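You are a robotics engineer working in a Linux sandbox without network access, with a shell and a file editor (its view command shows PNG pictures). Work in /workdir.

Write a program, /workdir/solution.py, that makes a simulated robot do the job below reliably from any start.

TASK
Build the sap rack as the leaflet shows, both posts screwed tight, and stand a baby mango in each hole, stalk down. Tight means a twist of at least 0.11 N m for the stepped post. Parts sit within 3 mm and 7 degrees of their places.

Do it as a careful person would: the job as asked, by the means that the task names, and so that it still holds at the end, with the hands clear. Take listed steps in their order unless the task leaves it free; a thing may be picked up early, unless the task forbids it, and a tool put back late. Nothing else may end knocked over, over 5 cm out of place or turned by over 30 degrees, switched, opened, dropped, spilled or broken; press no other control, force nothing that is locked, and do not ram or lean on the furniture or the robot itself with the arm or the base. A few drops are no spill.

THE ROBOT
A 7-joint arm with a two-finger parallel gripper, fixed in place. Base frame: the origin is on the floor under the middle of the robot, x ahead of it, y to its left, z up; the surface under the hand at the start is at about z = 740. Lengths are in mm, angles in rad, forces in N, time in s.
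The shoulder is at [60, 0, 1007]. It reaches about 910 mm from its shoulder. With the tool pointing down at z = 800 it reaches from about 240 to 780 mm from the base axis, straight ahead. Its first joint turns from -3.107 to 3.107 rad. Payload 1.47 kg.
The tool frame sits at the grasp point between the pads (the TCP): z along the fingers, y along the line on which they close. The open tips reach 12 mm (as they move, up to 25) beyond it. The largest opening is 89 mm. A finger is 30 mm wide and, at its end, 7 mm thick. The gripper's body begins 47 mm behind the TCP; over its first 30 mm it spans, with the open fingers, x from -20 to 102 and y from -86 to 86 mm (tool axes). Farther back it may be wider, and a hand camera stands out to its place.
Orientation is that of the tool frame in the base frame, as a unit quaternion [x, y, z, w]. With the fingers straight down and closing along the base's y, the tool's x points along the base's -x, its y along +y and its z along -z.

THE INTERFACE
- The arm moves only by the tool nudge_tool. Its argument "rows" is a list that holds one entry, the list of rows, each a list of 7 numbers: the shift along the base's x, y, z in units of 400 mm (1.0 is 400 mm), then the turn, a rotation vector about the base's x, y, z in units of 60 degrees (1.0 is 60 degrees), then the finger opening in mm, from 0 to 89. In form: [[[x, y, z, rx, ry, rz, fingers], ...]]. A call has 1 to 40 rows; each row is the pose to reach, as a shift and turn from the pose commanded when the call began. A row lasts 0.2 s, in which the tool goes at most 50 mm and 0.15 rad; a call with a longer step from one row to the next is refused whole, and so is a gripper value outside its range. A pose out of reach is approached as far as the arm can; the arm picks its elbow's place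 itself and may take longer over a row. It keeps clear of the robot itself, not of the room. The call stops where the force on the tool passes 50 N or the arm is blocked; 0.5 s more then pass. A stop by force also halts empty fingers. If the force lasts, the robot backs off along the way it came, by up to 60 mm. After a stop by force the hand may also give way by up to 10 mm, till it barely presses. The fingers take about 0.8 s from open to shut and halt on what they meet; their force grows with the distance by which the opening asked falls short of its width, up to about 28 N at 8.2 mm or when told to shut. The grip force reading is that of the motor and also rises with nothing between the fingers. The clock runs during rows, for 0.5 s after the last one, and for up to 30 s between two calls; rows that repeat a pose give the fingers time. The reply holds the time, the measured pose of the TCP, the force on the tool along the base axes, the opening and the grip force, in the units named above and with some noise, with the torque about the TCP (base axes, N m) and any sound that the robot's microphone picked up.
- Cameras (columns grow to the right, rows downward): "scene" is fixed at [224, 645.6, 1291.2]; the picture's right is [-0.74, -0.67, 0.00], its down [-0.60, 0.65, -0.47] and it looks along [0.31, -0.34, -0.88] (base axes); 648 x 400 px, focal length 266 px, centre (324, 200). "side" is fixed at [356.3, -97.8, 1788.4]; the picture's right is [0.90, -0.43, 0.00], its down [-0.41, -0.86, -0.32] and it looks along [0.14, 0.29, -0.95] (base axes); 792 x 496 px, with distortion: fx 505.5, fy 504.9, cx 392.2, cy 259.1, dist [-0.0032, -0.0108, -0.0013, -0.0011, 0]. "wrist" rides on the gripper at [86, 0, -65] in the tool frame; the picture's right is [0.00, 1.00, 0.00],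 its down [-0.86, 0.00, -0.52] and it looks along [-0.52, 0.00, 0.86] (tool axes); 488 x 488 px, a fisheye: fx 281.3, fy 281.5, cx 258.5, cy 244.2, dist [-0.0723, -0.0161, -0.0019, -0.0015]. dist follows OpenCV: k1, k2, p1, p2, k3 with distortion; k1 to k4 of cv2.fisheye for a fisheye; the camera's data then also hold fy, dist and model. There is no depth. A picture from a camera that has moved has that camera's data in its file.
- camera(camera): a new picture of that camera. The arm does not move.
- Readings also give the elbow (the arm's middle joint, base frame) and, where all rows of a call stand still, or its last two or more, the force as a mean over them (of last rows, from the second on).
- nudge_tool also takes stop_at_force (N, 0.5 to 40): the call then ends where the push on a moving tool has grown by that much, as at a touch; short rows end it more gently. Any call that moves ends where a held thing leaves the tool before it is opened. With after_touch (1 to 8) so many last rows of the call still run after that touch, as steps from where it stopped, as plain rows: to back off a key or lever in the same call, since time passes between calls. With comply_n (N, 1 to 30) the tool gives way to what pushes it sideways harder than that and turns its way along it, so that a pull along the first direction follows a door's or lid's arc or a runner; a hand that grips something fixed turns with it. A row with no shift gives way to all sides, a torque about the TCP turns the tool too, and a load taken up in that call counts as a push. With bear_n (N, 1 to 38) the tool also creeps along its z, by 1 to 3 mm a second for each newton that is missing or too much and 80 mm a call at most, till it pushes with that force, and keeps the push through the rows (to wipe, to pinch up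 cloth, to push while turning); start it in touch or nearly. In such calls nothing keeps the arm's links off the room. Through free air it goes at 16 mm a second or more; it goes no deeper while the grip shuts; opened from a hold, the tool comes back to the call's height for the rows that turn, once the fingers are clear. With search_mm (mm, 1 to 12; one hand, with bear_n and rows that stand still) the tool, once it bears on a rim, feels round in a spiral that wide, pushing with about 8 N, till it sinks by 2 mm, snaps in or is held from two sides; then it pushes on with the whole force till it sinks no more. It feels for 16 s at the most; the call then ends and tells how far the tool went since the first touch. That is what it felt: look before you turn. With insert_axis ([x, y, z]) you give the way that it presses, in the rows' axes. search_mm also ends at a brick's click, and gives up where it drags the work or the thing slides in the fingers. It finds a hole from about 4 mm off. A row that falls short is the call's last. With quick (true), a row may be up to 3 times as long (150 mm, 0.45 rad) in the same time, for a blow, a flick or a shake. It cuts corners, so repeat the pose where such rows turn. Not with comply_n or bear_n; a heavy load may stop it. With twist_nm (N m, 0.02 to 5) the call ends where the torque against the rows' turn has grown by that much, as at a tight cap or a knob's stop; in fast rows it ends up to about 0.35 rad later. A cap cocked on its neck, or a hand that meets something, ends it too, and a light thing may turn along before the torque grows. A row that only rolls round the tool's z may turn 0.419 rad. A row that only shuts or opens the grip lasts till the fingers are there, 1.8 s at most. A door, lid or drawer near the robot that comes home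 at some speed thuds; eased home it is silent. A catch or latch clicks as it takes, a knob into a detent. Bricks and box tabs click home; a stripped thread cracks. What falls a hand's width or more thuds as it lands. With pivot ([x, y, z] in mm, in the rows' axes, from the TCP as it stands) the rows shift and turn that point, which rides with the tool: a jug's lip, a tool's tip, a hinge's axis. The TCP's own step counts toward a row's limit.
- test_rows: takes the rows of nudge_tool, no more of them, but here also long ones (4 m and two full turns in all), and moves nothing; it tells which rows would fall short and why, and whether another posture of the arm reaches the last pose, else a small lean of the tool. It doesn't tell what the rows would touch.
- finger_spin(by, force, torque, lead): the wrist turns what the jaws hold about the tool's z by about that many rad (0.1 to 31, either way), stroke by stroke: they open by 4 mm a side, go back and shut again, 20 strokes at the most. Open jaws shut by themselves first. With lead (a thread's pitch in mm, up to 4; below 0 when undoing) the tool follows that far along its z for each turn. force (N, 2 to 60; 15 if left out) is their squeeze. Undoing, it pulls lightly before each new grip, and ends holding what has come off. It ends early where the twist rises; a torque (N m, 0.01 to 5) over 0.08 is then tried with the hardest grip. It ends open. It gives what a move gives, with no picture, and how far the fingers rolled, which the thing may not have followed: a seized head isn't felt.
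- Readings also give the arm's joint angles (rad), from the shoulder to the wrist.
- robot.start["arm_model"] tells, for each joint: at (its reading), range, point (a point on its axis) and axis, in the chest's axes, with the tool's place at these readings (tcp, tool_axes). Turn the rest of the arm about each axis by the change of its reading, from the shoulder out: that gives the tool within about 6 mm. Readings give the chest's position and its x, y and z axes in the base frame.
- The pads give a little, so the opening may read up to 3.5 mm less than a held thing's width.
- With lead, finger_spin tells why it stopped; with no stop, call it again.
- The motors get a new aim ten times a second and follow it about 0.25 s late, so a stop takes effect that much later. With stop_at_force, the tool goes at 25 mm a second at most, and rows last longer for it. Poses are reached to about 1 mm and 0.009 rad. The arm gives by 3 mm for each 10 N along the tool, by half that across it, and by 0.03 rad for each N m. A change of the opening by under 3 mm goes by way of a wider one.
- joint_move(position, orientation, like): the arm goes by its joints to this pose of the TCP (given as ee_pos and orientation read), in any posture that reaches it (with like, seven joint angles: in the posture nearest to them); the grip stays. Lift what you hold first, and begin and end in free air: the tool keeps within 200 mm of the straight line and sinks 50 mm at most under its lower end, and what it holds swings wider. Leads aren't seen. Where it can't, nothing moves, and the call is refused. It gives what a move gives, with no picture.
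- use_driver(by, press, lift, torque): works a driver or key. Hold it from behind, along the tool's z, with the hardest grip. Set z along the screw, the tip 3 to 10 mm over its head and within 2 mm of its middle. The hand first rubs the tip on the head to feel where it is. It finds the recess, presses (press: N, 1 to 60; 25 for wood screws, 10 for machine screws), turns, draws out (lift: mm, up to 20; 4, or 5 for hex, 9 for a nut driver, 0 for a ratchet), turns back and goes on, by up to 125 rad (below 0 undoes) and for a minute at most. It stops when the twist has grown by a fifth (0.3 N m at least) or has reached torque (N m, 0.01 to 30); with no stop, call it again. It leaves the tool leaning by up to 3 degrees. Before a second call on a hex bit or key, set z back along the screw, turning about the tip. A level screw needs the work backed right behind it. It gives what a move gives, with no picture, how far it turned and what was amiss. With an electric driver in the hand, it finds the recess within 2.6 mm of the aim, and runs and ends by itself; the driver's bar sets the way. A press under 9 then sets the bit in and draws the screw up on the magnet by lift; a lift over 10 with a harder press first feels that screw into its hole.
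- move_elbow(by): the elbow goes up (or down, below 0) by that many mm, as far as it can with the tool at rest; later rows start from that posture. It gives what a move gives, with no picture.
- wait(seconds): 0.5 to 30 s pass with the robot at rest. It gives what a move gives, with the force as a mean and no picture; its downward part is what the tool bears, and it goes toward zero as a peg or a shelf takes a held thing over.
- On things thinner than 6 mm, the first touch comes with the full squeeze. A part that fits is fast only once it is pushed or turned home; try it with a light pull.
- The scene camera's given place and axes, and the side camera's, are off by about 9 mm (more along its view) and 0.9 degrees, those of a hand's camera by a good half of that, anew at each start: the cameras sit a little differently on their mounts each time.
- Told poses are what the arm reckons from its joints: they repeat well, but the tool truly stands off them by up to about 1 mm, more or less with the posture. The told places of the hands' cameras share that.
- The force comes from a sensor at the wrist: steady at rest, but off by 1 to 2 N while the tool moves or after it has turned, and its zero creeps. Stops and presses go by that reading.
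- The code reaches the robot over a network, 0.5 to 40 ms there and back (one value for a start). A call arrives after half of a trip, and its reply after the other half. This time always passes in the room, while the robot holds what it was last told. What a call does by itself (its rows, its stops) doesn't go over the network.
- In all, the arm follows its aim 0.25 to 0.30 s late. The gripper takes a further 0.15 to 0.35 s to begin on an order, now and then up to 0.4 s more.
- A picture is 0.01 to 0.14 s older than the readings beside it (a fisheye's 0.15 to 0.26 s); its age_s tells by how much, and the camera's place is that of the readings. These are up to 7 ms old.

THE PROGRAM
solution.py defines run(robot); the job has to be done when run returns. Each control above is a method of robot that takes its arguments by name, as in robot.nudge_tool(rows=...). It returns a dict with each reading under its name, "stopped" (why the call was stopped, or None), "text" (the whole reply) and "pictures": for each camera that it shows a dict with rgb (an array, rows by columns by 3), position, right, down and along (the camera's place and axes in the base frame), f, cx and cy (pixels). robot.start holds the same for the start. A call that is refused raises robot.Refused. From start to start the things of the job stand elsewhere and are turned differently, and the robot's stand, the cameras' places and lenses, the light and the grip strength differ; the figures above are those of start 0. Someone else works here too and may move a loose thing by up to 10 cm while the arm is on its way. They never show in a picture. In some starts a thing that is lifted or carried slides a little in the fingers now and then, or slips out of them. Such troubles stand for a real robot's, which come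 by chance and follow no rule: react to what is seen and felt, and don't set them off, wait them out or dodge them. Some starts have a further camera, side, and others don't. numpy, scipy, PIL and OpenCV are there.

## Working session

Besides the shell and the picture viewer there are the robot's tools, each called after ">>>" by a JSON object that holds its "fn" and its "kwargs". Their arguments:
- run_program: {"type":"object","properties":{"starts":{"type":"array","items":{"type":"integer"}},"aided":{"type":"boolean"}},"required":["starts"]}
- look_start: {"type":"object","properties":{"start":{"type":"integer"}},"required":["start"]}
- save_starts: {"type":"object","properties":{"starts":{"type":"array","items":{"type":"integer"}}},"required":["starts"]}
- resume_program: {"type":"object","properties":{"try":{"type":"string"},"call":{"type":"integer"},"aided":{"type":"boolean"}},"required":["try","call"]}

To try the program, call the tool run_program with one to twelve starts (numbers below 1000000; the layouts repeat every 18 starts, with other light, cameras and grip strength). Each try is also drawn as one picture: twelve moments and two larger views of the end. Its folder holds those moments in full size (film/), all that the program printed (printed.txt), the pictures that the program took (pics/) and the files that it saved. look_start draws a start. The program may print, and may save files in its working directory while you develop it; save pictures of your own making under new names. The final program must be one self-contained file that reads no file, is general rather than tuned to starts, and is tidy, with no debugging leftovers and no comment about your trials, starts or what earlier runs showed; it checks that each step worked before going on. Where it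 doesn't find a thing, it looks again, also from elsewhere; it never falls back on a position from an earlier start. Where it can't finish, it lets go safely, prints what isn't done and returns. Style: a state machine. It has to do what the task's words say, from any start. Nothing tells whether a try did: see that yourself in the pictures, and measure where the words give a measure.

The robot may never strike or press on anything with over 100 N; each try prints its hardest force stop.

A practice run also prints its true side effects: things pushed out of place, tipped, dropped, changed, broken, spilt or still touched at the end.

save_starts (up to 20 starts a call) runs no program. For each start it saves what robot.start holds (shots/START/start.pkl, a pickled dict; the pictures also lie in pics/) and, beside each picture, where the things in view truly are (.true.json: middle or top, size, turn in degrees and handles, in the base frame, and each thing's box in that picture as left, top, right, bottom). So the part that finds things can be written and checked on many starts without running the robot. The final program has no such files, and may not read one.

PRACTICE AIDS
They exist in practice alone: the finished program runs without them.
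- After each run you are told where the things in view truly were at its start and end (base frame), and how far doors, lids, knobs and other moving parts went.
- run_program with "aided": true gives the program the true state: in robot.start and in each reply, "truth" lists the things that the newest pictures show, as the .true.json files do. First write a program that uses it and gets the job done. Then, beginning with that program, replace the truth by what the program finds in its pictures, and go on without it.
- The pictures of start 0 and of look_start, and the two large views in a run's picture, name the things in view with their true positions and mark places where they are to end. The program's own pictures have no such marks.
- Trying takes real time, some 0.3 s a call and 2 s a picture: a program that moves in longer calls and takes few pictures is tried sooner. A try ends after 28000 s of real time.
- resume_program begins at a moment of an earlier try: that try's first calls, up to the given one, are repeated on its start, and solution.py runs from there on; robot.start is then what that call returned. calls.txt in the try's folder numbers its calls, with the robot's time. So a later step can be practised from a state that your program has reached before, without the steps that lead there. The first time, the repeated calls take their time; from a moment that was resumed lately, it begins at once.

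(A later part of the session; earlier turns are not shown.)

```bash
cd /workdir && cat src/f_plan.py src/g_parts.py
```

```text
# ---------------------------------------------------------------- planning moves

WRIST_BOXES = [((-37, -52, -160), (37, 52, -100)), ((-58, -17, -125), (-35, 17, -85)), ((72, -16, -98), (106, 16, -62)),
               ((35, -12, -130), (80, 12, -90)), ((-42, -42, -290), (42, 42, -160))]


@lru_cache
def hand_balls(gap):
    """The hand, its camera and the wrist as rows of x, y, z and radius in the tool frame."""
    balls = []
    for low, high in np.array(hand_boxes(gap) + WRIST_BOXES, float):
        radius = (high - low).min() / 2
        ticks = [np.linspace(a + radius, b - radius, int((b - a) / (2 * radius) + 0.99)) for a, b in zip(low, high)]
        balls += [(*p, radius) for p in itertools.product(*ticks)] + [(*p, 0) for p in itertools.product(*zip(low, high))]
    return np.array(balls)


class World:
    """What is known to stand on the table. A thing in the hand is not among them."""

    def __init__(self):
        self.things = []

    def of(self, shape):
        return [thing for thing in self.things if thing.shape is shape]

    def room(self, centres, radii, skip=(), floor_credit=0.0):
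        """For each row of balls, its least distance to anything, up to 40 mm."""
        room = np.minimum(centres[..., 2] - radii - TABLE + floor_credit, 40)
        radii, centres = np.broadcast_to(radii, room.shape), centres.astype(np.float32)
        for thing in self.things:
            if thing not in skip:
                skin = place(thing.pose, thing.shape.skin)
                near = centres[..., 2] - radii < skin[:, 2].max() + 40
                near[near] = length(centres[near] - thing.middle) - radii[near] < thing.shape.size + 40
                credit = floor_credit * (thing.shape is BOARD) - thing.shape.berth
                room[near] = np.minimum(room[near], thing.distance(centres[near]) - radii[near] + credit)
        return room.min(-1)


@dataclass
class Visit:
    """A pose for the hand, the straight way out of it, and the posture at that way's end."""
    index: int
    tool: np.ndarray
    way: np.ndarray
    joints: np.ndarray
    cost: float

    @property
    def hover(self):
        return shifted(self.tool, self.way)


class Planner:
    LEAST_ROOM, AMPLE_ROOM, TRAVEL_ROOM = 3.5, 12.0, 25.0

    def __init__(self, kinematics, world):
        self.kinematics, self.world = kinematics, world
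        self.chance, self.whim = np.random.default_rng(0), 0.0

    def hand_room(self, tools, balls, skip=(), floor_credit=0.0):
        return self.world.room(place_each(tools, balls[:, :3]), balls[:, 3], skip, floor_credit)

    def arm_room(self, joints, balls):
        """The room that the forearm has among the things, and the hand beside the upper arm."""
        tools, points, _ = self.kinematics.forward(joints)
        shares = np.linspace(0, 1, 6)[:, None]
        upper, fore = (points[:, None, a] + shares * (points[:, None, b] - points[:, None, a]) for a, b in ((1, 3), (3, 5)))
        front = balls[balls[:, 2] > -150][::3]
        beside = length(place_each(tools, front[:, :3])[:, :, None] - upper[:, None]).min(2) - front[:, 3] - 60
        return np.minimum(self.world.room(fore[:, 1:], 58.0), beside.min(1))

    def cramp(self, room):
        return np.where(room < self.LEAST_ROOM, np.inf, (np.maximum(self.AMPLE_ROOM - room, 0) / 5) ** 2)

    def visits(self, tools, ways, costs, gap, near, skip=(), most=150):
        """Those of the poses that the hand can go straight into and out of, cheapest first."""
        ways, balls = np.broadcast_to(ways, (len(tools), 3)), hand_balls(round(gap))
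        costs = costs + self.whim * self.chance.random(len(tools))
        room = np.where(np.isfinite(costs) & self.kinematics.within_reach(tools), np.inf, 0)
        for share in (0, 0.08, 0.2, 0.4, 0.7, 1) if ways.any() else (0,):
            free = room >= self.LEAST_ROOM
            room[free] = np.minimum(room[free], self.hand_room(shifted(tools[free], share * ways[free]), balls, skip, 1.0))
        costs = costs + self.cramp(room)
        found = []
        for chosen in np.array_split(np.argsort(costs)[:np.isfinite(costs).sum()], range(most, 6 * most, most))[:-1]:
            if len(found) >= most // 10 or not len(chosen):
                break
            inner, strain = self.kinematics.postures(tools[chosen], near)
            outer, outer_strain = self.kinematics.solve(shifted(tools[chosen], ways[chosen]), inner, 14)
            total = costs[chosen] + np.maximum(strain, outer_strain) + self.cramp(self.arm_room(inner, balls) - 10)
            total += np.maximum(np.abs(outer - inner).max(1) - 0.5, 0) * 10
            found += [Visit(k, tools[k], ways[k], q, cost) for k, q, cost in zip(chosen, outer, total) if np.isfinite(cost)]
        return sorted(found, key=lambda visit: visit.cost)

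    def viewpoint(self, target, size, camera, near, taken):
        """Where to look at a place from: near, unhindered, and unlike the ways in `taken`."""
        ray = np.array([-np.sin(0.37), 0, np.cos(0.37)])
        choices = list(itertools.product(full_turn(30), (-1.05, -0.7, -0.35, 0, 0.3), (1, 1.35, 1.8)))
        tools = np.array([hand_down(target, yaw, pitch) @ pose(position=-camera[:3, 3] - ray * far * max(200, 1.25 * size))
                          for yaw, pitch, far in choices])
        sights = place_each(tools, camera[None, :3, 3]) - target
        hidden = self.world.room(target + sights * np.linspace(0.55, 1, 12)[:, None], 0.0) < 20
        costs = np.array([4 * (far - 1) for _, _, far in choices]) + 10 * hidden + 3 * (unit(sights[:, 0])[:, 2] > 0.94)
        costs[self.hand_room(tools, hand_balls(89)) < 30] = np.inf
        for sight in taken:
            costs += 12 * np.maximum(0.65 - np.arccos(np.clip(unit(sights[:, 0]) @ unit(sight), -1, 1)), 0)
        visits = self.visits(tools, np.zeros(3), costs, 89, near, most=90)
        if not visits:
            raise Setback('a place cannot be looked at')
        return min(visits, key=lambda visit: visit.cost + 0.4 * length(visit.joints - near))

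    def arcs(self, start, goal):
        """Ever higher ways from one posture to another, each a list of postures."""
        yield [start, goal]
        postures = np.linspace(start, goal, int(np.abs(goal - start).max() / 1.1) + 2)
        tools = self.kinematics.forward(postures)[0]
        ends = tools[[0, -1], :3, 3] - self.kinematics.shoulder * [1, 1, 0]
        radius, bearing, z = np.linspace(*[(length(at[:2]), heading(at), at[2]) for at in ends], len(postures)).T
        for height, farthest in itertools.product(TABLE + np.array([150, 185, 220, 270, 340, 430]), (680, 540, 420)):
            out = np.clip(radius, 330, farthest)
            targets = np.column_stack([out * np.cos(bearing), out * np.sin(bearing), np.maximum(z, height)])
            targets[:, :2] += self.kinematics.shoulder[:2]
            moves = targets - tools[:, :3, 3]
            raised = self.kinematics.solve(shifted(tools, moves), postures, 12, turned=0)[0]
            yield [start, *raised[1:-1], goal]
            yield [start, *raised[int(length(moves[0]) < 15):len(raised) - int(length(moves[-1]) < 15)], goal]

    def route(self, start, goal, balls):
        """Postures to swing through from one posture to another, as low as is safe."""
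        best = (-np.inf, None)
        for corners in self.arcs(start, goal):
            path = np.vstack([np.linspace(a, b, int(np.abs(b - a).max() / 0.04) + 3) for a, b in zip(corners, corners[1:])])
            tools = self.kinematics.forward(path)[0]
            room = np.minimum(self.hand_room(tools, balls), self.arm_room(path, balls))
            from_ends = [room[k] + 0.2 * length(tools[:, :3, 3] - tools[k, :3, 3]) for k in (0, -1)]
            spare = np.min(room - np.minimum(self.TRAVEL_ROOM, np.minimum(*from_ends)))
            best = max(best, (spare, corners), key=lambda pair: pair[0])
            if spare > -3:
                break
        if best[0] < -12:
            raise Setback('there is no clear way for the arm')
        return [q for a, b in zip(best[1], best[1][1:]) for q in self.legs(a, b)]

    def legs(self, start, goal):
        """Halves a swing till the tool keeps near a straight line in each part."""
        at = self.kinematics.forward(np.linspace(start, goal, 9))[0][:, :3, 3]
        if length(at - np.linspace(at[0], at[-1], 9)).max() < 90 and at[:, 2].min() > min(at[0, 2], at[-1, 2]) - 25:
            return [goal]
        return self.legs(start, (start + goal) / 2) + self.legs((start + goal) / 2, goal)


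# ---------------------------------------------------------------- how each kind of part is held and where it goes

SEATS = ([(POST, (side * Rail.EYE_AT, 0, Tray.FLOOR)) for side in (-1, 1)]
         + [(rail, (0, 0, Tray.FLOOR + rail.seat)) for rail in (REST, GUIDE)]
         + [(MANGO, (k * Rail.PITCH, 0, 73.0)) for k in range(-2, 3)])


@dataclass
class Goal:
    """A pose at which to let a thing go: in a seat of the rack, or on the way to one."""
    pose: np.ndarray
    cost: float
    seat: np.ndarray = None


@dataclass
class Transfer:
    """How to take hold of a thing, and the pull on it if it is only to be drawn along."""
    thing: Thing
    pick: Visit
    hold: np.ndarray
    opening: float
    cost: float
    pull: np.ndarray = None


def loaded_balls(shape, hold, gap):
    """The hand together with a thing in it."""
    return np.vstack([hand_balls(round(gap)), np.column_stack([local(hold, shape.skin), np.ones(len(shape.skin))])])


def slanted_hold(thing, slant, roll, along, inset, depth, width, rise=0.0, skew=0.0):
    """A hold on a long thing, the fingers at `slant` to its axis and rolled from above about it.

    The point at `along` on the axis lies `inset` from the pads' middle and `depth` behind their tips.
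    """
    up = np.array([0, 1.0, 0]) if thing.stands else thing.pose[2, :3]
    frame = axes_pose(np.cross(up, UP), UP, along * UP) @ pose(turn([0, skew, 0]) @ turn(roll * UP)) @ pose(position=(0, rise, 0))
    c, s = np.cos(slant), np.sin(slant)
    return frame @ axes_pose([0, c, -s], [0, -s, -c], (0, 0, 0)) @ pose(position=(-inset, 0, depth - finger_reach(width)))


@dataclass
class Handling:
    """How a kind of part is held. A hold is the tool's pose in the part's frame."""
    width: float            # of the part between the pads
    opening: float          # of the fingers on the way to it
    release: float          # of the fingers when they let go
    lift: float             # the straight way up from where it lies
    drop: float             # the straight way down to its goal
    doubt: float = 0.0      # a picture must show it to have slid by more than this to be believed
    DETOUR = 10.0

    def holds(self, thing):
        """Pairs of a hold and its cost; each also serves with the camera on the other side."""
        raise NotImplementedError

    def tugs(self, thing):
        """Like holds, but good enough only to draw the part along the table."""
        return []

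    def seatings(self, hold, seat):
        """The goals in a seat for a part in this hold."""
        raise NotImplementedError

    def resting_places(self, hold, thing, site):
        """Goals from which a part is easier to take up again."""
        return []


class PostHandling(Handling):
    def lying_holds(self, thing, skews):
        """The pads' leading corner reaches `corner` mm past the axis."""
        return [(slanted_hold(thing, slant, roll, along, 0, (corner - 15 * abs(np.cos(slant))) / np.sin(slant), self.width, 0, skew),
                 3 * abs(roll) + 12 * abs(skew) + (10 - corner) / 3 + 6 * (slant > 1.3))
                for slant in degrees(40, 50, 60, 70, 90, 102, 115, 125, 135) for roll in degrees(-20, -10, 0, 10, 20)
                for along in (48, 62) for corner in (6.5, 8.5) for skew in skews]

    def tugs(self, thing):
        return [] if thing.stands else self.lying_holds(thing, degrees(-40, -28, -15, 0, 15, 28, 40))

    def holds(self, thing):
        if not thing.stands:
            return self.lying_holds(thing, [0])
        above = [(slanted_hold(thing, 0, roll, 70, 0, finger_reach(self.width), self.width), 0) for roll in full_turn(15, 180)]
        return above + [(slanted_hold(thing, slant, roll, along, 0, 9, self.width), 1)
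                        for slant in degrees(25, 45, 60, 72) for roll in full_turn(15) for along in (55, 68)]

    def seatings(self, hold, seat):
        return [Goal(seat @ flat_pose((0, 0, 0), yaw), 0, seat) for yaw in full_turn(30) if hold[2, 2] < -0.98]

    def resting_places(self, hold, thing, site):
        floors = [site.rack.pose @ pose(position=(x, 0, Tray.FLOOR)) for x in (-90, 0, 90)]
        goals = [Goal(floor @ flat_pose((0, 0, 0), yaw), self.DETOUR) for floor in floors for yaw in full_turn(20)]
        if not thing.stands:
            goals += [Goal(floors[1] @ flat_pose((0, 0, 0), yaw) @ laid_level(thing), 2 * self.DETOUR) for yaw in (0, np.pi)]
        return goals


class RailHandling(Handling):
    def holds(self, thing):
        return [(hand_down((x, 0, z), 0), abs(x) / 15 + (z - 17) / 3) for x in (0, -38, 38, -90, 90) for z in (17, 21, 25)]

    def seatings(self, hold, seat):
        return [Goal(way, 0, seat) for way in (seat, seat @ HALF_TURN)]


class MangoHandling(Handling):
    FINGER_ROOM = 4.6
    NEUTRAL_SLANT = 1.0         # let go from flatter fingers, it tips a little toward the hand

    def holds(self, thing):
        return [(slanted_hold(thing, slant, roll, -3 if slant < 1.6 else -8, 7 if slant < 1.6 else -7, 8.5, self.width, rise),
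                 4 * abs(roll) + rise / 3 + 6 * min(abs(slant - self.NEUTRAL_SLANT), 0.5))
                for slant in degrees(35, 42, 50, 58, 66, 74, 84, 105, 125, 140) for roll in degrees(-30, -15, 0, 15, 30)
                for rise in (0, 3, 6)]

    def tugs(self, thing):
        return [(slanted_hold(thing, slant, roll, along, 7 * np.sign(np.cos(slant)), 8.5, self.width, rise, skew),
                 4 * abs(roll) + 12 * abs(skew) + abs(along + 5) / 15 + rise / 3)
                for slant in degrees(35, 50, 65, 80, 100, 115, 130, 145) for roll in degrees(*range(-30, 31, 10))
                for skew in degrees(*range(-36, 37, 9)) for along in (-25, -5, 15) for rise in (0, 3, 6)]

    def seatings(self, hold, seat):
        if hold[2, 2] > 0:
            return []
        upright = seated_mango(pose(), 0)
        fingers = (upright @ hold)[:3, 2]
        tipping = np.clip(0.45 * (angle_between(fingers, -UP) - self.NEUTRAL_SLANT), 0, 0.075)
        upright = stepped(upright, np.r_[0, 0, 0, tipping * unit(np.cross(UP, fingers))])
        balls = hand_balls(round(self.width))
        lowest = np.min(place(upright @ hold, balls[:, :3])[:, 2] - balls[:, 3], where=length(balls[:, :3]) < 45, initial=99)
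        plate = Tray.FLOOR + GUIDE.seat + Rail.PLATE - SEATS[-1][1][2]
        fall = max(plate + self.FINGER_ROOM - lowest, 0)
        return [Goal(seat @ flat_pose((fall + more) * UP, yaw) @ upright, max(fall + more - 30, 0) / 2.5, seat)
                for yaw in full_turn(15) for more in (0, 7) if fall + more < 45]

    def resting_places(self, hold, thing, site):
        goals = []
        for x, y, yaw in itertools.product((-360, 360), (-100, 0, 100), full_turn(30)):
            rest = site.board.pose @ flat_pose((x, y, BOARD.height), yaw) @ laid_level(thing)
            outward = (rest[:3, 3] - site.shoulder) * [1, 1, 0]
            goals.append(Goal(rest, self.DETOUR + max(length(outward) - 480, 0) / 50 + 2 * (1 + rest[:3, 2] @ unit(outward))))
        return goals


def laid_level(thing):
    """A lying thing's pose on a level surface, with the same side up as it has now."""
    rest = STANCES[thing.shape][-1].rest
    roll = heading(rest[2, :2]) - heading(thing.pose[2, :2])
    return rest @ pose(turn(roll * UP))


HANDLING = {POST: PostHandling(width=20, opening=34, release=34, lift=70, drop=45),
            REST: RailHandling(width=56, opening=76, release=72, lift=125, drop=110),
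            GUIDE: RailHandling(width=78, opening=89, release=89, lift=70, drop=50),
            MANGO: MangoHandling(width=52, opening=70, release=58, lift=85, drop=90, doubt=3.5)}


class Site:
    """The rack on its board, and the transfers that build it up."""

    def __init__(self, planner, rack):
        self.planner, self.world, self.rack = planner, planner.world, rack
        self.shoulder = planner.kinematics.shoulder
        self.board = Thing(BOARD, flat_pose([*rack.at[:2], TABLE], heading(rack.pose[:3, 0])))

    def open_seats(self):
        """The shapes still missing, in the leaflet's order, with their seats."""
        seats = [(shape, self.rack.pose @ pose(position=at)) for shape, at in SEATS]
        return [(shape, seat) for shape, seat in seats
                if not any(rider.shape is shape and length(rider.at - seat[:3, 3]) < 30 for rider in self.rack.riders)]

    def due(self, shape):
        """The seats that the leaflet's next step has for this shape."""
        seats = self.open_seats()
        return [seat for kind, seat in seats if kind is shape is seats[0][0]]

    def picks(self, thing, holds, opening, near):
        """The visits at which a thing can be gripped in one of these holds."""
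        handling = HANDLING[thing.shape]
        pairs = [(thing.pose @ hold @ way, cost) for hold, cost in holds for way in (pose(), HALF_TURN)]
        if not pairs:
            return []
        tools, costs = (np.array(column, float) for column in zip(*pairs))
        ways = unit(UP - tools[:, :3, 1] * tools[:, 2:3, 1]) * handling.lift
        shut_room = self.planner.hand_room(tools, hand_balls(round(handling.width)), [thing], 1.0)
        costs[shut_room < Planner.LEAST_ROOM] = np.inf
        for tool in thing.tried:
            costs += 4 * (length(turn_between(tools, tool)) < 0.5) * (length(tools[:, :3, 3] - tool[:3, 3]) < 25)
        return self.planner.visits(tools, ways, costs, opening, near)

    def placing(self, thing, hold, near, seated):
        """The best visit and goal for a thing in this hold: in a seat, or else at a resting place."""
        handling = HANDLING[thing.shape]
        if seated:
            goals = [goal for seat in self.due(thing.shape) for goal in handling.seatings(hold, seat)]
        else:
            goals = handling.resting_places(hold, thing, self)
        if not goals:
            return None
        poses, costs = np.array([goal.pose for goal in goals]), np.array([goal.cost for goal in goals], float)
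        if seated:      # filling the holes side by side leaves each mango room to be straightened
            neighbours = [rider.at for rider in self.rack.riders if rider.shape is MANGO]
            costs += 3 * np.array([all(length(goal.seat[:3, 3] - at) > 100 for at in neighbours) for goal in goals]) * bool(neighbours)
        else:
            below = self.rack if thing.shape is POST else self.board
            costs += 8 * (length(poses[:, :3, 3] - thing.came_from) < 30)
            costs += self.planner.cramp(self.world.room(place_each(poses, thing.shape.skin), 12.0, [thing, below], 40))
        visits = self.planner.visits(poses @ hold, handling.drop * UP, costs, handling.release, near, [thing], most=40)
        return (visits[0], goals[visits[0].index]) if visits else None

    def transfer(self, thing, near):
        """The cheapest way to bring a thing to its seat, or else nearer to that; None if there is none."""
        handling = HANDLING[thing.shape]
        picks, best = self.picks(thing, handling.holds(thing), handling.opening, near), None
        for seated, least in ((True, 3), (False, Handling.DETOUR)):
            tried = []
            for pick in picks:
                hold = inverse(thing.pose) @ pick.tool
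                if len(tried) > 20 or best and pick.cost + least > best.cost:
                    break
                if any(length(turn_between(hold, other)) < 0.1 for other in tried) or seated and not handling.seatings(hold, pose()):
                    continue
                tried.append(hold)
                placing = self.placing(thing, hold, pick.joints, seated)
                if placing and (not best or pick.cost + placing[0].cost < best.cost):
                    best = Transfer(thing, pick, hold, handling.opening, pick.cost + placing[0].cost)
        return best or self.haul(thing, near)

    def by_the_top(self, mango, near):
        """A way to take hold of a mango that stands in a hole. Where room is short, the hand leans less than it does."""
        upright = np.cross(UP, mango.pose[2, :3])
        holds = [(pose(turn(share * upright), (along / 15, 0, along)) @ slanted_hold(mango, 0, roll, 0, 0, 0, 46), along / 1.5 + 3 * share)
                 for roll in full_turn(10, 180) for along in (19, 21, 23, 25, 28, 31, 34, 38) for share in (0, 0.5, 1)]
        plans = [Transfer(mango, pick, inverse(mango.pose) @ pick.tool, opening, pick.cost + extra)
                 for opening, extra in ((60, 0), (53, 2)) for pick in self.picks(mango, holds, opening, near)[:1]]
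        return min(plans, key=lambda plan: plan.cost, default=None)

    def blocker(self, thing, near):
        """A loose mango or post that keeps the hand from this thing, or None."""
        for other in list(self.world.things):
            if other.shape in (MANGO, POST) and other not in self.rack.riders + [thing] and length(other.middle - thing.middle) < 250:
                self.world.things.remove(other)
                plan = self.transfer(thing, near)
                self.world.things.append(other)
                if plan:
                    return other
        return None

    def nearest_seat(self, thing):
        seats = [self.rack.pose @ pose(position=at) for shape, at in SEATS if shape is thing.shape]
        return min(seats, key=lambda seat: length(seat[:3, 3] - thing.at))

    def haul(self, thing, near):
        """A way to draw a thing along the table toward the robot."""
        inward, opening = unit((self.shoulder - thing.at) * [1, 1, 0]), min(HANDLING[thing.shape].opening + 28, 86)
        pulls = [turn(side * UP) @ inward * far + 11 * UP for far in (110, 70) for side in degrees(0, 25, -25, 50, -50)]
        for pick in self.picks(thing, HANDLING[thing.shape].tugs(thing), opening, near)[:10]:
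            hold = inverse(thing.pose) @ pick.tool
            for pull in pulls:
                tools = np.array([shifted(pick.tool, pull * share + 11 * UP * (1 - share)) for share in (0.3, 0.6, 1)])
                if self.planner.hand_room(tools, loaded_balls(thing.shape, hold, opening), [thing, self.board]).min() > 5:
                    return Transfer(thing, pick, hold, opening, pick.cost + 3 * Handling.DETOUR, pull)
        return None
```

```bash
cd /workdir && sed -n 1,330p src/h_job.py
```

```text
# ---------------------------------------------------------------- the job

class Job:
    """The state machine. Each state does one step, checks it and returns the next state."""
    MOST_SETBACKS, MOST_ROUNDS, SURE = 25, 45, 0.6

    def __init__(self, robot):
        self.arm, self.world = Arm(robot), World()
        self.kinematics = Kinematics(robot.start)
        self.planner = Planner(self.kinematics, self.world)
        self.fixtures = [Thing(Slab(65, 65, 330), pose(position=[*self.kinematics.shoulder[:2], TABLE]))]
        self.fixtures += [Thing(Slab(40, 40, 90), pose(position=picture['position'] - 30 * UP))
                          for name, picture in robot.start['pictures'].items() if name != 'wrist']
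        self.site = self.thing = self.plan = self.goal = self.taken_at = None
        self.hold = None            # while a thing is in the hand, the tool's pose in its frame
        self.way_out = None         # while the hand is down among things, the pose that it came from
        self.rack_in_doubt = False
        self.views = []
        self.setbacks = self.rounds = self.surveys = self.searches = 0

    def run(self):
        state = self.survey
        while state:
            try:
                state = state()
            except Setback as setback:
                print(f'Setback: {setback}.')
                self.setbacks += 1
                self.planner.whim += 1.5
                state = self.recover if self.setbacks < self.MOST_SETBACKS else self.give_up if state != self.give_up else None

    # ------------------------------------------------------------ moving and looking

    def travel(self, visit):
        gap = round(self.arm.gap)
        balls = hand_balls(gap) if self.hold is None else loaded_balls(self.thing.shape, self.hold, gap)
        for joints in self.planner.route(self.arm.joints, visit.joints, balls):
            self.swing(joints)

    def swing(self, joints, splits=3):
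        """Goes to a posture by the joints, in halves where the robot refuses the whole."""
        try:
            stopped = self.arm.swing(self.kinematics.forward(joints[None])[0][0], joints)
        except Setback:
            if not splits:
                raise
            self.swing((self.arm.joints + joints) / 2, splits - 1)
            self.swing(joints, splits - 1)
        else:
            self.expect(stopped)

    def expect(self, stopped):
        if stopped:
            raise Setback(f'a move ended early ({stopped})')

    def look_from(self, tools):
        """Pictures from those of the poses that the hand can take."""
        views = []
        for tool in tools:
            for visit in self.planner.visits(tool[None], np.zeros(3), np.zeros(1), 89, self.arm.joints):
                self.travel(visit)
                views.append(self.arm.look())
        return views

    def look_at(self, targets, size):
        """A picture of each place, each from another side."""
        views = []
        for target in targets:
            taken = [view.pose[:3, 3] - target for view in views]
            self.travel(self.planner.viewpoint(target, size, self.arm.camera, self.arm.joints, taken))
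            views.append(self.arm.look())
        return views

    def back_out(self):
        if self.way_out is not None:
            goal, self.way_out = self.way_out, None
            self.expect(self.arm.shift(goal[:3, 3] - self.arm.pose[:3, 3], step=12))

    def look_at_rack(self):
        ends = [place(self.site.rack.pose, (x, 0, 40)) for x in (-150, 150)]
        return self.look_at(sorted(ends, key=lambda end: length(end - self.arm.pose[:3, 3])), 150)

    def follow_rack(self, views, reaches=(6, 3, 2)):
        """Fits the rack anew, as it is loose and may have shifted. Tells whether the pictures bear it out."""
        rack = self.site.rack
        level = flat_pose(rack.at, heading(rack.pose[:3, 0]))
        fit([rack], views, [held_near(level, reaches[0] / 2, 0.001, reaches[0] / 600, 0.3)], reaches, self.world.things)
        rack.likeness = likeness(rack, views, self.world.things)
        self.rack_in_doubt = rack.likeness < self.SURE
        return not self.rack_in_doubt

    def loose(self, shape):
        return [thing for thing in self.world.of(shape) if thing not in self.site.rack.riders]

    def missing(self, shape):
        return sum(kind is shape for kind, _ in self.site.open_seats()) - len(self.loose(shape))

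    def take_stock(self, views, centre, half, shapes, least):
        """Adds to the world the missing parts of these shapes that show in the pictures. Gives the state to go on with."""
        chart = Chart(views, centre, half, 3)
        on_table = (length(chart.xy - self.kinematics.shoulder[:2]) < 950) & (chart.on(self.site.board)[1] > -BOARD.half[1] - 25)
        for seat in self.site.due(MANGO) if MANGO in shapes else ():
            mango = Thing(MANGO, seated_mango(seat, 0))
            near = best_views(mango, views, self.world.things, 2)
            vacant = all(length(other.at - mango.at) > 45 for other in self.world.of(MANGO))
            if vacant and near and is_green(mango, near[0]) and settle_in_seat(mango, seat, near, self.world.things) > self.SURE:
                self.world.things.append(mango)
        for shape in shapes:
            if self.missing(shape) > 0:
                free = on_table & ~chart.under([thing for thing in self.world.things if thing.shape in (shape, MANGO, POST, LEAFLET)]
                                               + self.loose(REST) + self.loose(GUIDE))
                self.world.things += discover(shape, chart, free, self.world.things, self.missing(shape), least)
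        return self.search if any(self.missing(shape) > 0 for shape in shapes) else self.choose

    # ------------------------------------------------------------ states: finding things

    def survey(self):
        """Sweeps the table from high above for the tray and the rails."""
        self.surveys += 1
        if self.surveys > 3:
            return self.give_up
        shoulder, height = self.kinematics.shoulder * [1, 1, 0], TABLE + 340
        self.site, self.world.things = None, self.fixtures + [Thing(Slab(1200, 1200, 275), pose(position=TABLE * UP))]
        self.arm.opening = 89.0
        self.expect(self.arm.shift(max(height - self.arm.pose[2, 3], 0) * UP))
        bearings = degrees(-55, -20, 15, 50, 85) if self.surveys == 1 else degrees(*range(-130, 140, 32))
        bearings = bearings[::-1] if self.arm.pose[1, 3] > shoulder[1] else bearings
        self.views = self.look_from([hand_down(shoulder + turn(a * UP) @ [400, 0, height], a + np.pi, -0.5) for a in bearings])
        chart = Chart(self.views, shoulder, 950, 5)
        allowed = length(chart.xy - shoulder[:2]) < 850
        found = [STANCES[shape][0].candidates(chart, TABLE + 8, allowed, 1) for shape in (TRAY, REST, GUIDE)]
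        if not all(found):
            return self.survey
        rack, *rails = [candidates[0][1] for candidates in found]
        if local(rack.pose, shoulder)[1] > 0:
            rack.pose = rack.pose @ HALF_TURN
        self.site = Site(self.planner, rack)
        unseen = Thing(Slab(340, 100, 270), self.site.board.pose @ pose(position=(0, 305, 0)))
        self.world.things = self.fixtures + [rack, *rails, unseen]
        return self.calibrate

    def calibrate(self):
        """Finds how the camera really sits on the hand, from near views of the rails and the tray."""
        rack, things = self.site.rack, self.world.of(REST) + self.world.of(GUIDE) + [self.site.rack]
        stands = [((-60, -10, 182), 0, 0), ((-100, 20, 172), -np.pi / 2, -0.7), ((0, -30, 192), -np.pi / 2, 0),
                  ((100, 20, 172), -np.pi / 2, -0.7), ((60, -10, 182), np.pi, 0)]
        views = self.look_from([rack.pose @ hand_down(*stand) for stand in stands])
        fit(things[:2], views, [held_near(rail.pose, 30, 0.15) for rail in things[:2]], (16, 12, 8, 4, 2), mount=self.arm.mount)
        settle(rack, views, (), (12, 8, 4))
        fit(things, views + self.views, [resting_prior(thing) for thing in things], (3, 2, 2), mount=self.arm.mount)
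        if len(views) < 4 or min(likeness(thing, views, ()) for thing in things) < self.SURE:
            self.arm.mount.correction = pose()
            return self.survey
        self.arm.mount.known = True
        self.views += views
        return self.map_out

    def map_out(self):
        """Finds what must be kept clear of, and the posts and the mangoes."""
        self.site = Site(self.planner, self.site.rack)
        board, unseen = self.site.board, self.world.things.pop()
        chart = Chart(self.views, board.at, 800, 5)
        x, y = chart.on(board)
        leaflet = discover(LEAFLET, chart, (y > BOARD.half[1] - 10) & (np.abs(x) < 500), [], 1, 0.75)
        shirts = discover(SHIRTS, chart, (np.abs(x) > BOARD.half[0] + 80) & (y > -BOARD.half[1]), [], 1, 0.25)
        beyond = Thing(Slab(1000, 150, 400), board.pose @ pose(position=(0, 600, 0)))
        self.world.things += [board, beyond] + (leaflet or [unseen]) + shirts
        return self.take_stock(self.views, board.at, 660, (MANGO, POST), 0.5)

    def search(self):
        """Looks all round the rack for parts that are missing, from other sides each time."""
        self.searches += 1
        spots = [(420, -80), (360, 200), (0, 150), (-360, 200), (-450, -60), (0, -120)]
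        views = []
        for x, y in spots if self.searches % 2 else spots[::-1]:
            try:
                views += self.look_at([place(self.site.board.pose, (x, y, 20))], 230)
            except Setback:
                continue
        self.take_stock(views, self.site.board.at, 720, (REST, GUIDE, MANGO, POST), 0.5)
        return self.choose

    def find_rack(self):
        """Looks for the rack round the place where it was last."""
        rack, was = self.site.rack, self.site.rack.pose
        views = self.look_at_rack()
        if self.follow_rack(views):
            return self.choose
        views += self.look_at([rack.at] * 2, 260)
        chart = Chart(views, was[:3, 3], 420, 3)
        for _, tray in STANCES[TRAY][0].candidates(chart, was[2, 3], length(chart.xy - was[:2, 3]) < 150, 4):
            rack.move_to(tray.pose if tray.pose[:3, 0] @ was[:3, 0] > 0 else tray.pose @ HALF_TURN)
            if self.follow_rack(views, (14, 8, 4, 2)):
                return self.choose
        rack.move_to(was)
        raise Setback('the rack is not where it was')

    def choose(self):
        """Takes the leaflet's next step, with the part that is easiest to bring there."""
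        if self.rack_in_doubt:
            return self.find_rack
        seats = self.site.open_seats()
        if not seats:
            return self.inspect
        self.rounds += 1
        loose = sorted(self.loose(seats[0][0]), key=lambda thing: length(thing.at - self.kinematics.shoulder))
        if self.rounds > self.MOST_ROUNDS or not loose and self.searches > 5:
            return self.give_up
        if not loose:
            return self.search
        costs = {}
        for thing in loose:
            if thing.shape is MANGO and thing.stands:
                self.thing = thing
                return self.check_mango
            plan = self.site.transfer(thing, self.arm.joints)
            costs[thing] = (plan.cost if plan else 60) + 6 * thing.setbacks
            if costs[thing] < 8:
                break
        self.thing = min(costs, key=costs.get)
        return self.locate

    def locate(self):
        """Looks closely at the chosen part, and round about it if it is not where it was."""
        thing, others = self.thing, self.world.things
        self.arm.opening = 89.0
        self.arm.fingers(89, rows=1)
        self.views = self.look_at([thing.middle] * 2, thing.shape.size)
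        was = thing.middle
        if settle(thing, self.views, others) < self.SURE or thing.misses > 1:
            self.world.things.remove(thing)
            return self.take_stock(self.views, was, thing.shape.size + 220, (thing.shape,), self.SURE)
        if not self.site.due(thing.shape) and not thing.in_the_way:
            return self.choose
        self.plan, thing.in_the_way = self.site.transfer(thing, self.arm.joints), False
        if self.plan:
            return self.grasp
        blocker = self.site.due(thing.shape) and thing.setbacks < 3 and self.site.blocker(thing, self.arm.joints)
        if not blocker:
            raise Setback(f'the {thing.shape.name} cannot be reached')
        thing.setbacks += 1
        self.thing, blocker.in_the_way = blocker, True
        return self.locate

    # ------------------------------------------------------------ states: taking and carrying

    def grasp(self):
        """Goes down to the part, making sure on the way that it is still there, and grips it."""
        thing, plan = self.thing, self.plan
        self.arm.fingers(plan.opening, rows=1)
        self.travel(plan.pick)
        self.way_out = plan.pick.hover
        thing.tried.append(plan.pick.tool)
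        for share in (0.55, 0):
            self.views.append(self.arm.look())
            fit([thing], self.views, [resting_prior(thing)], (3, 2), self.world.things)
            thing.likeness, in_sight = edge_support(thing, self.views[-1], self.world.things)
            if in_sight >= 20 and thing.likeness < 0.75 * self.SURE and length(thing.at - thing.doubted_at) > 3:
                thing.doubted_at = thing.at
                raise Setback(f'the {thing.shape.name} may have been moved')
            tool = pose(plan.pick.tool[:3, :3], place(thing.pose, plan.hold[:3, 3]))
            self.expect(self.arm.move(shifted(tool, share * plan.pick.way), step=8 if share else 3, stop_at_force=5))
        if thing.shape is MANGO:
            self.arm.pinch(MANGO.width_between(inverse(thing.pose) @ self.arm.pose))
        else:
            self.arm.fingers(0, rows=4)
        if not self.grips():
            thing.misses += 1
            self.arm.fingers(plan.opening)
            raise Setback(f'the fingers missed the {thing.shape.name}')
        self.world.things.remove(thing)
        self.hold, thing.came_from = inverse(thing.pose) @ self.arm.pose, thing.at
        self.taken_at = self.arm.pose
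        if plan.pull is not None:
            return self.haul
        if thing.shape is MANGO and thing.stands:
            return self.straighten
        if thing.shape is POST and self.hold[2, 2] < -0.98 and length(thing.at - self.site.nearest_seat(thing)[:3, 3]) < 7:
            return self.tighten
        if self.arm.shift(unit(plan.pick.way) * 14, step=3.5, stop_at_force=4.5) and self.grips():
            self.let_go(plan.opening)
            raise Setback(f'the {thing.shape.name} is caught')
        self.back_out()
        return self.carry

    def grips(self):
        return self.arm.squeeze > 2.5 and self.arm.gap > 0.6 * HANDLING[self.thing.shape].width

    def haul(self):
        """Draws a far part nearer along the table."""
        pull = self.plan.pull
        self.way_out = shifted(self.way_out, pull)
        self.arm.shift(pull[2] * UP, step=4)
        self.arm.shift(pull * [1, 1, 0], step=5, stop_at_force=5)
        self.arm.shift(-pull[2] * UP, step=1.5, stop_at_force=2.5)
        self.let_go(self.plan.opening)
        return self.locate

    def see_in_hand(self):
        """Measures how the part sits in the fingers now. Gives the picture."""
        thing, view = self.thing, self.arm.look()
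        thing.pose = view.tool @ inverse(self.hold)
        if not self.grips():
            raise Setback(f'the {thing.shape.name} slipped out')
        seen = fit_in_hand(thing.shape, self.hold, view, self.arm.gap, self.world.things)
        if not seen:
            return view
        thing.likeness = seen.likeness
        if seen.likeness < 0.7 * self.SURE:
            raise Setback(f'the {thing.shape.name} is not seen in the fingers')
        if max(length(seen.at - thing.at), 35 * length(turn_between(thing.pose, seen.pose))) > HANDLING[thing.shape].doubt:
            thing.pose, self.hold = seen.pose, inverse(seen.pose) @ view.tool
        return view

    def carry(self):
        """Brings the part over its goal, planning anew if it has slid in the fingers."""
        thing = self.thing
        self.see_in_hand()
        for _ in range(3):
            planned = self.hold
            options = [self.site.placing(thing, planned, self.arm.joints, seated) for seated in (True, False)]
            if not any(options):
                break
            visit, self.goal = min(filter(None, options), key=lambda option: option[0].cost)
            self.travel(visit)
            view = self.see_in_hand()
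            if length(planned[:3, 3] - self.hold[:3, 3]) < 2.5 and length(turn_between(planned, self.hold)) < 0.07:
                self.aim(view, visit.way)
```

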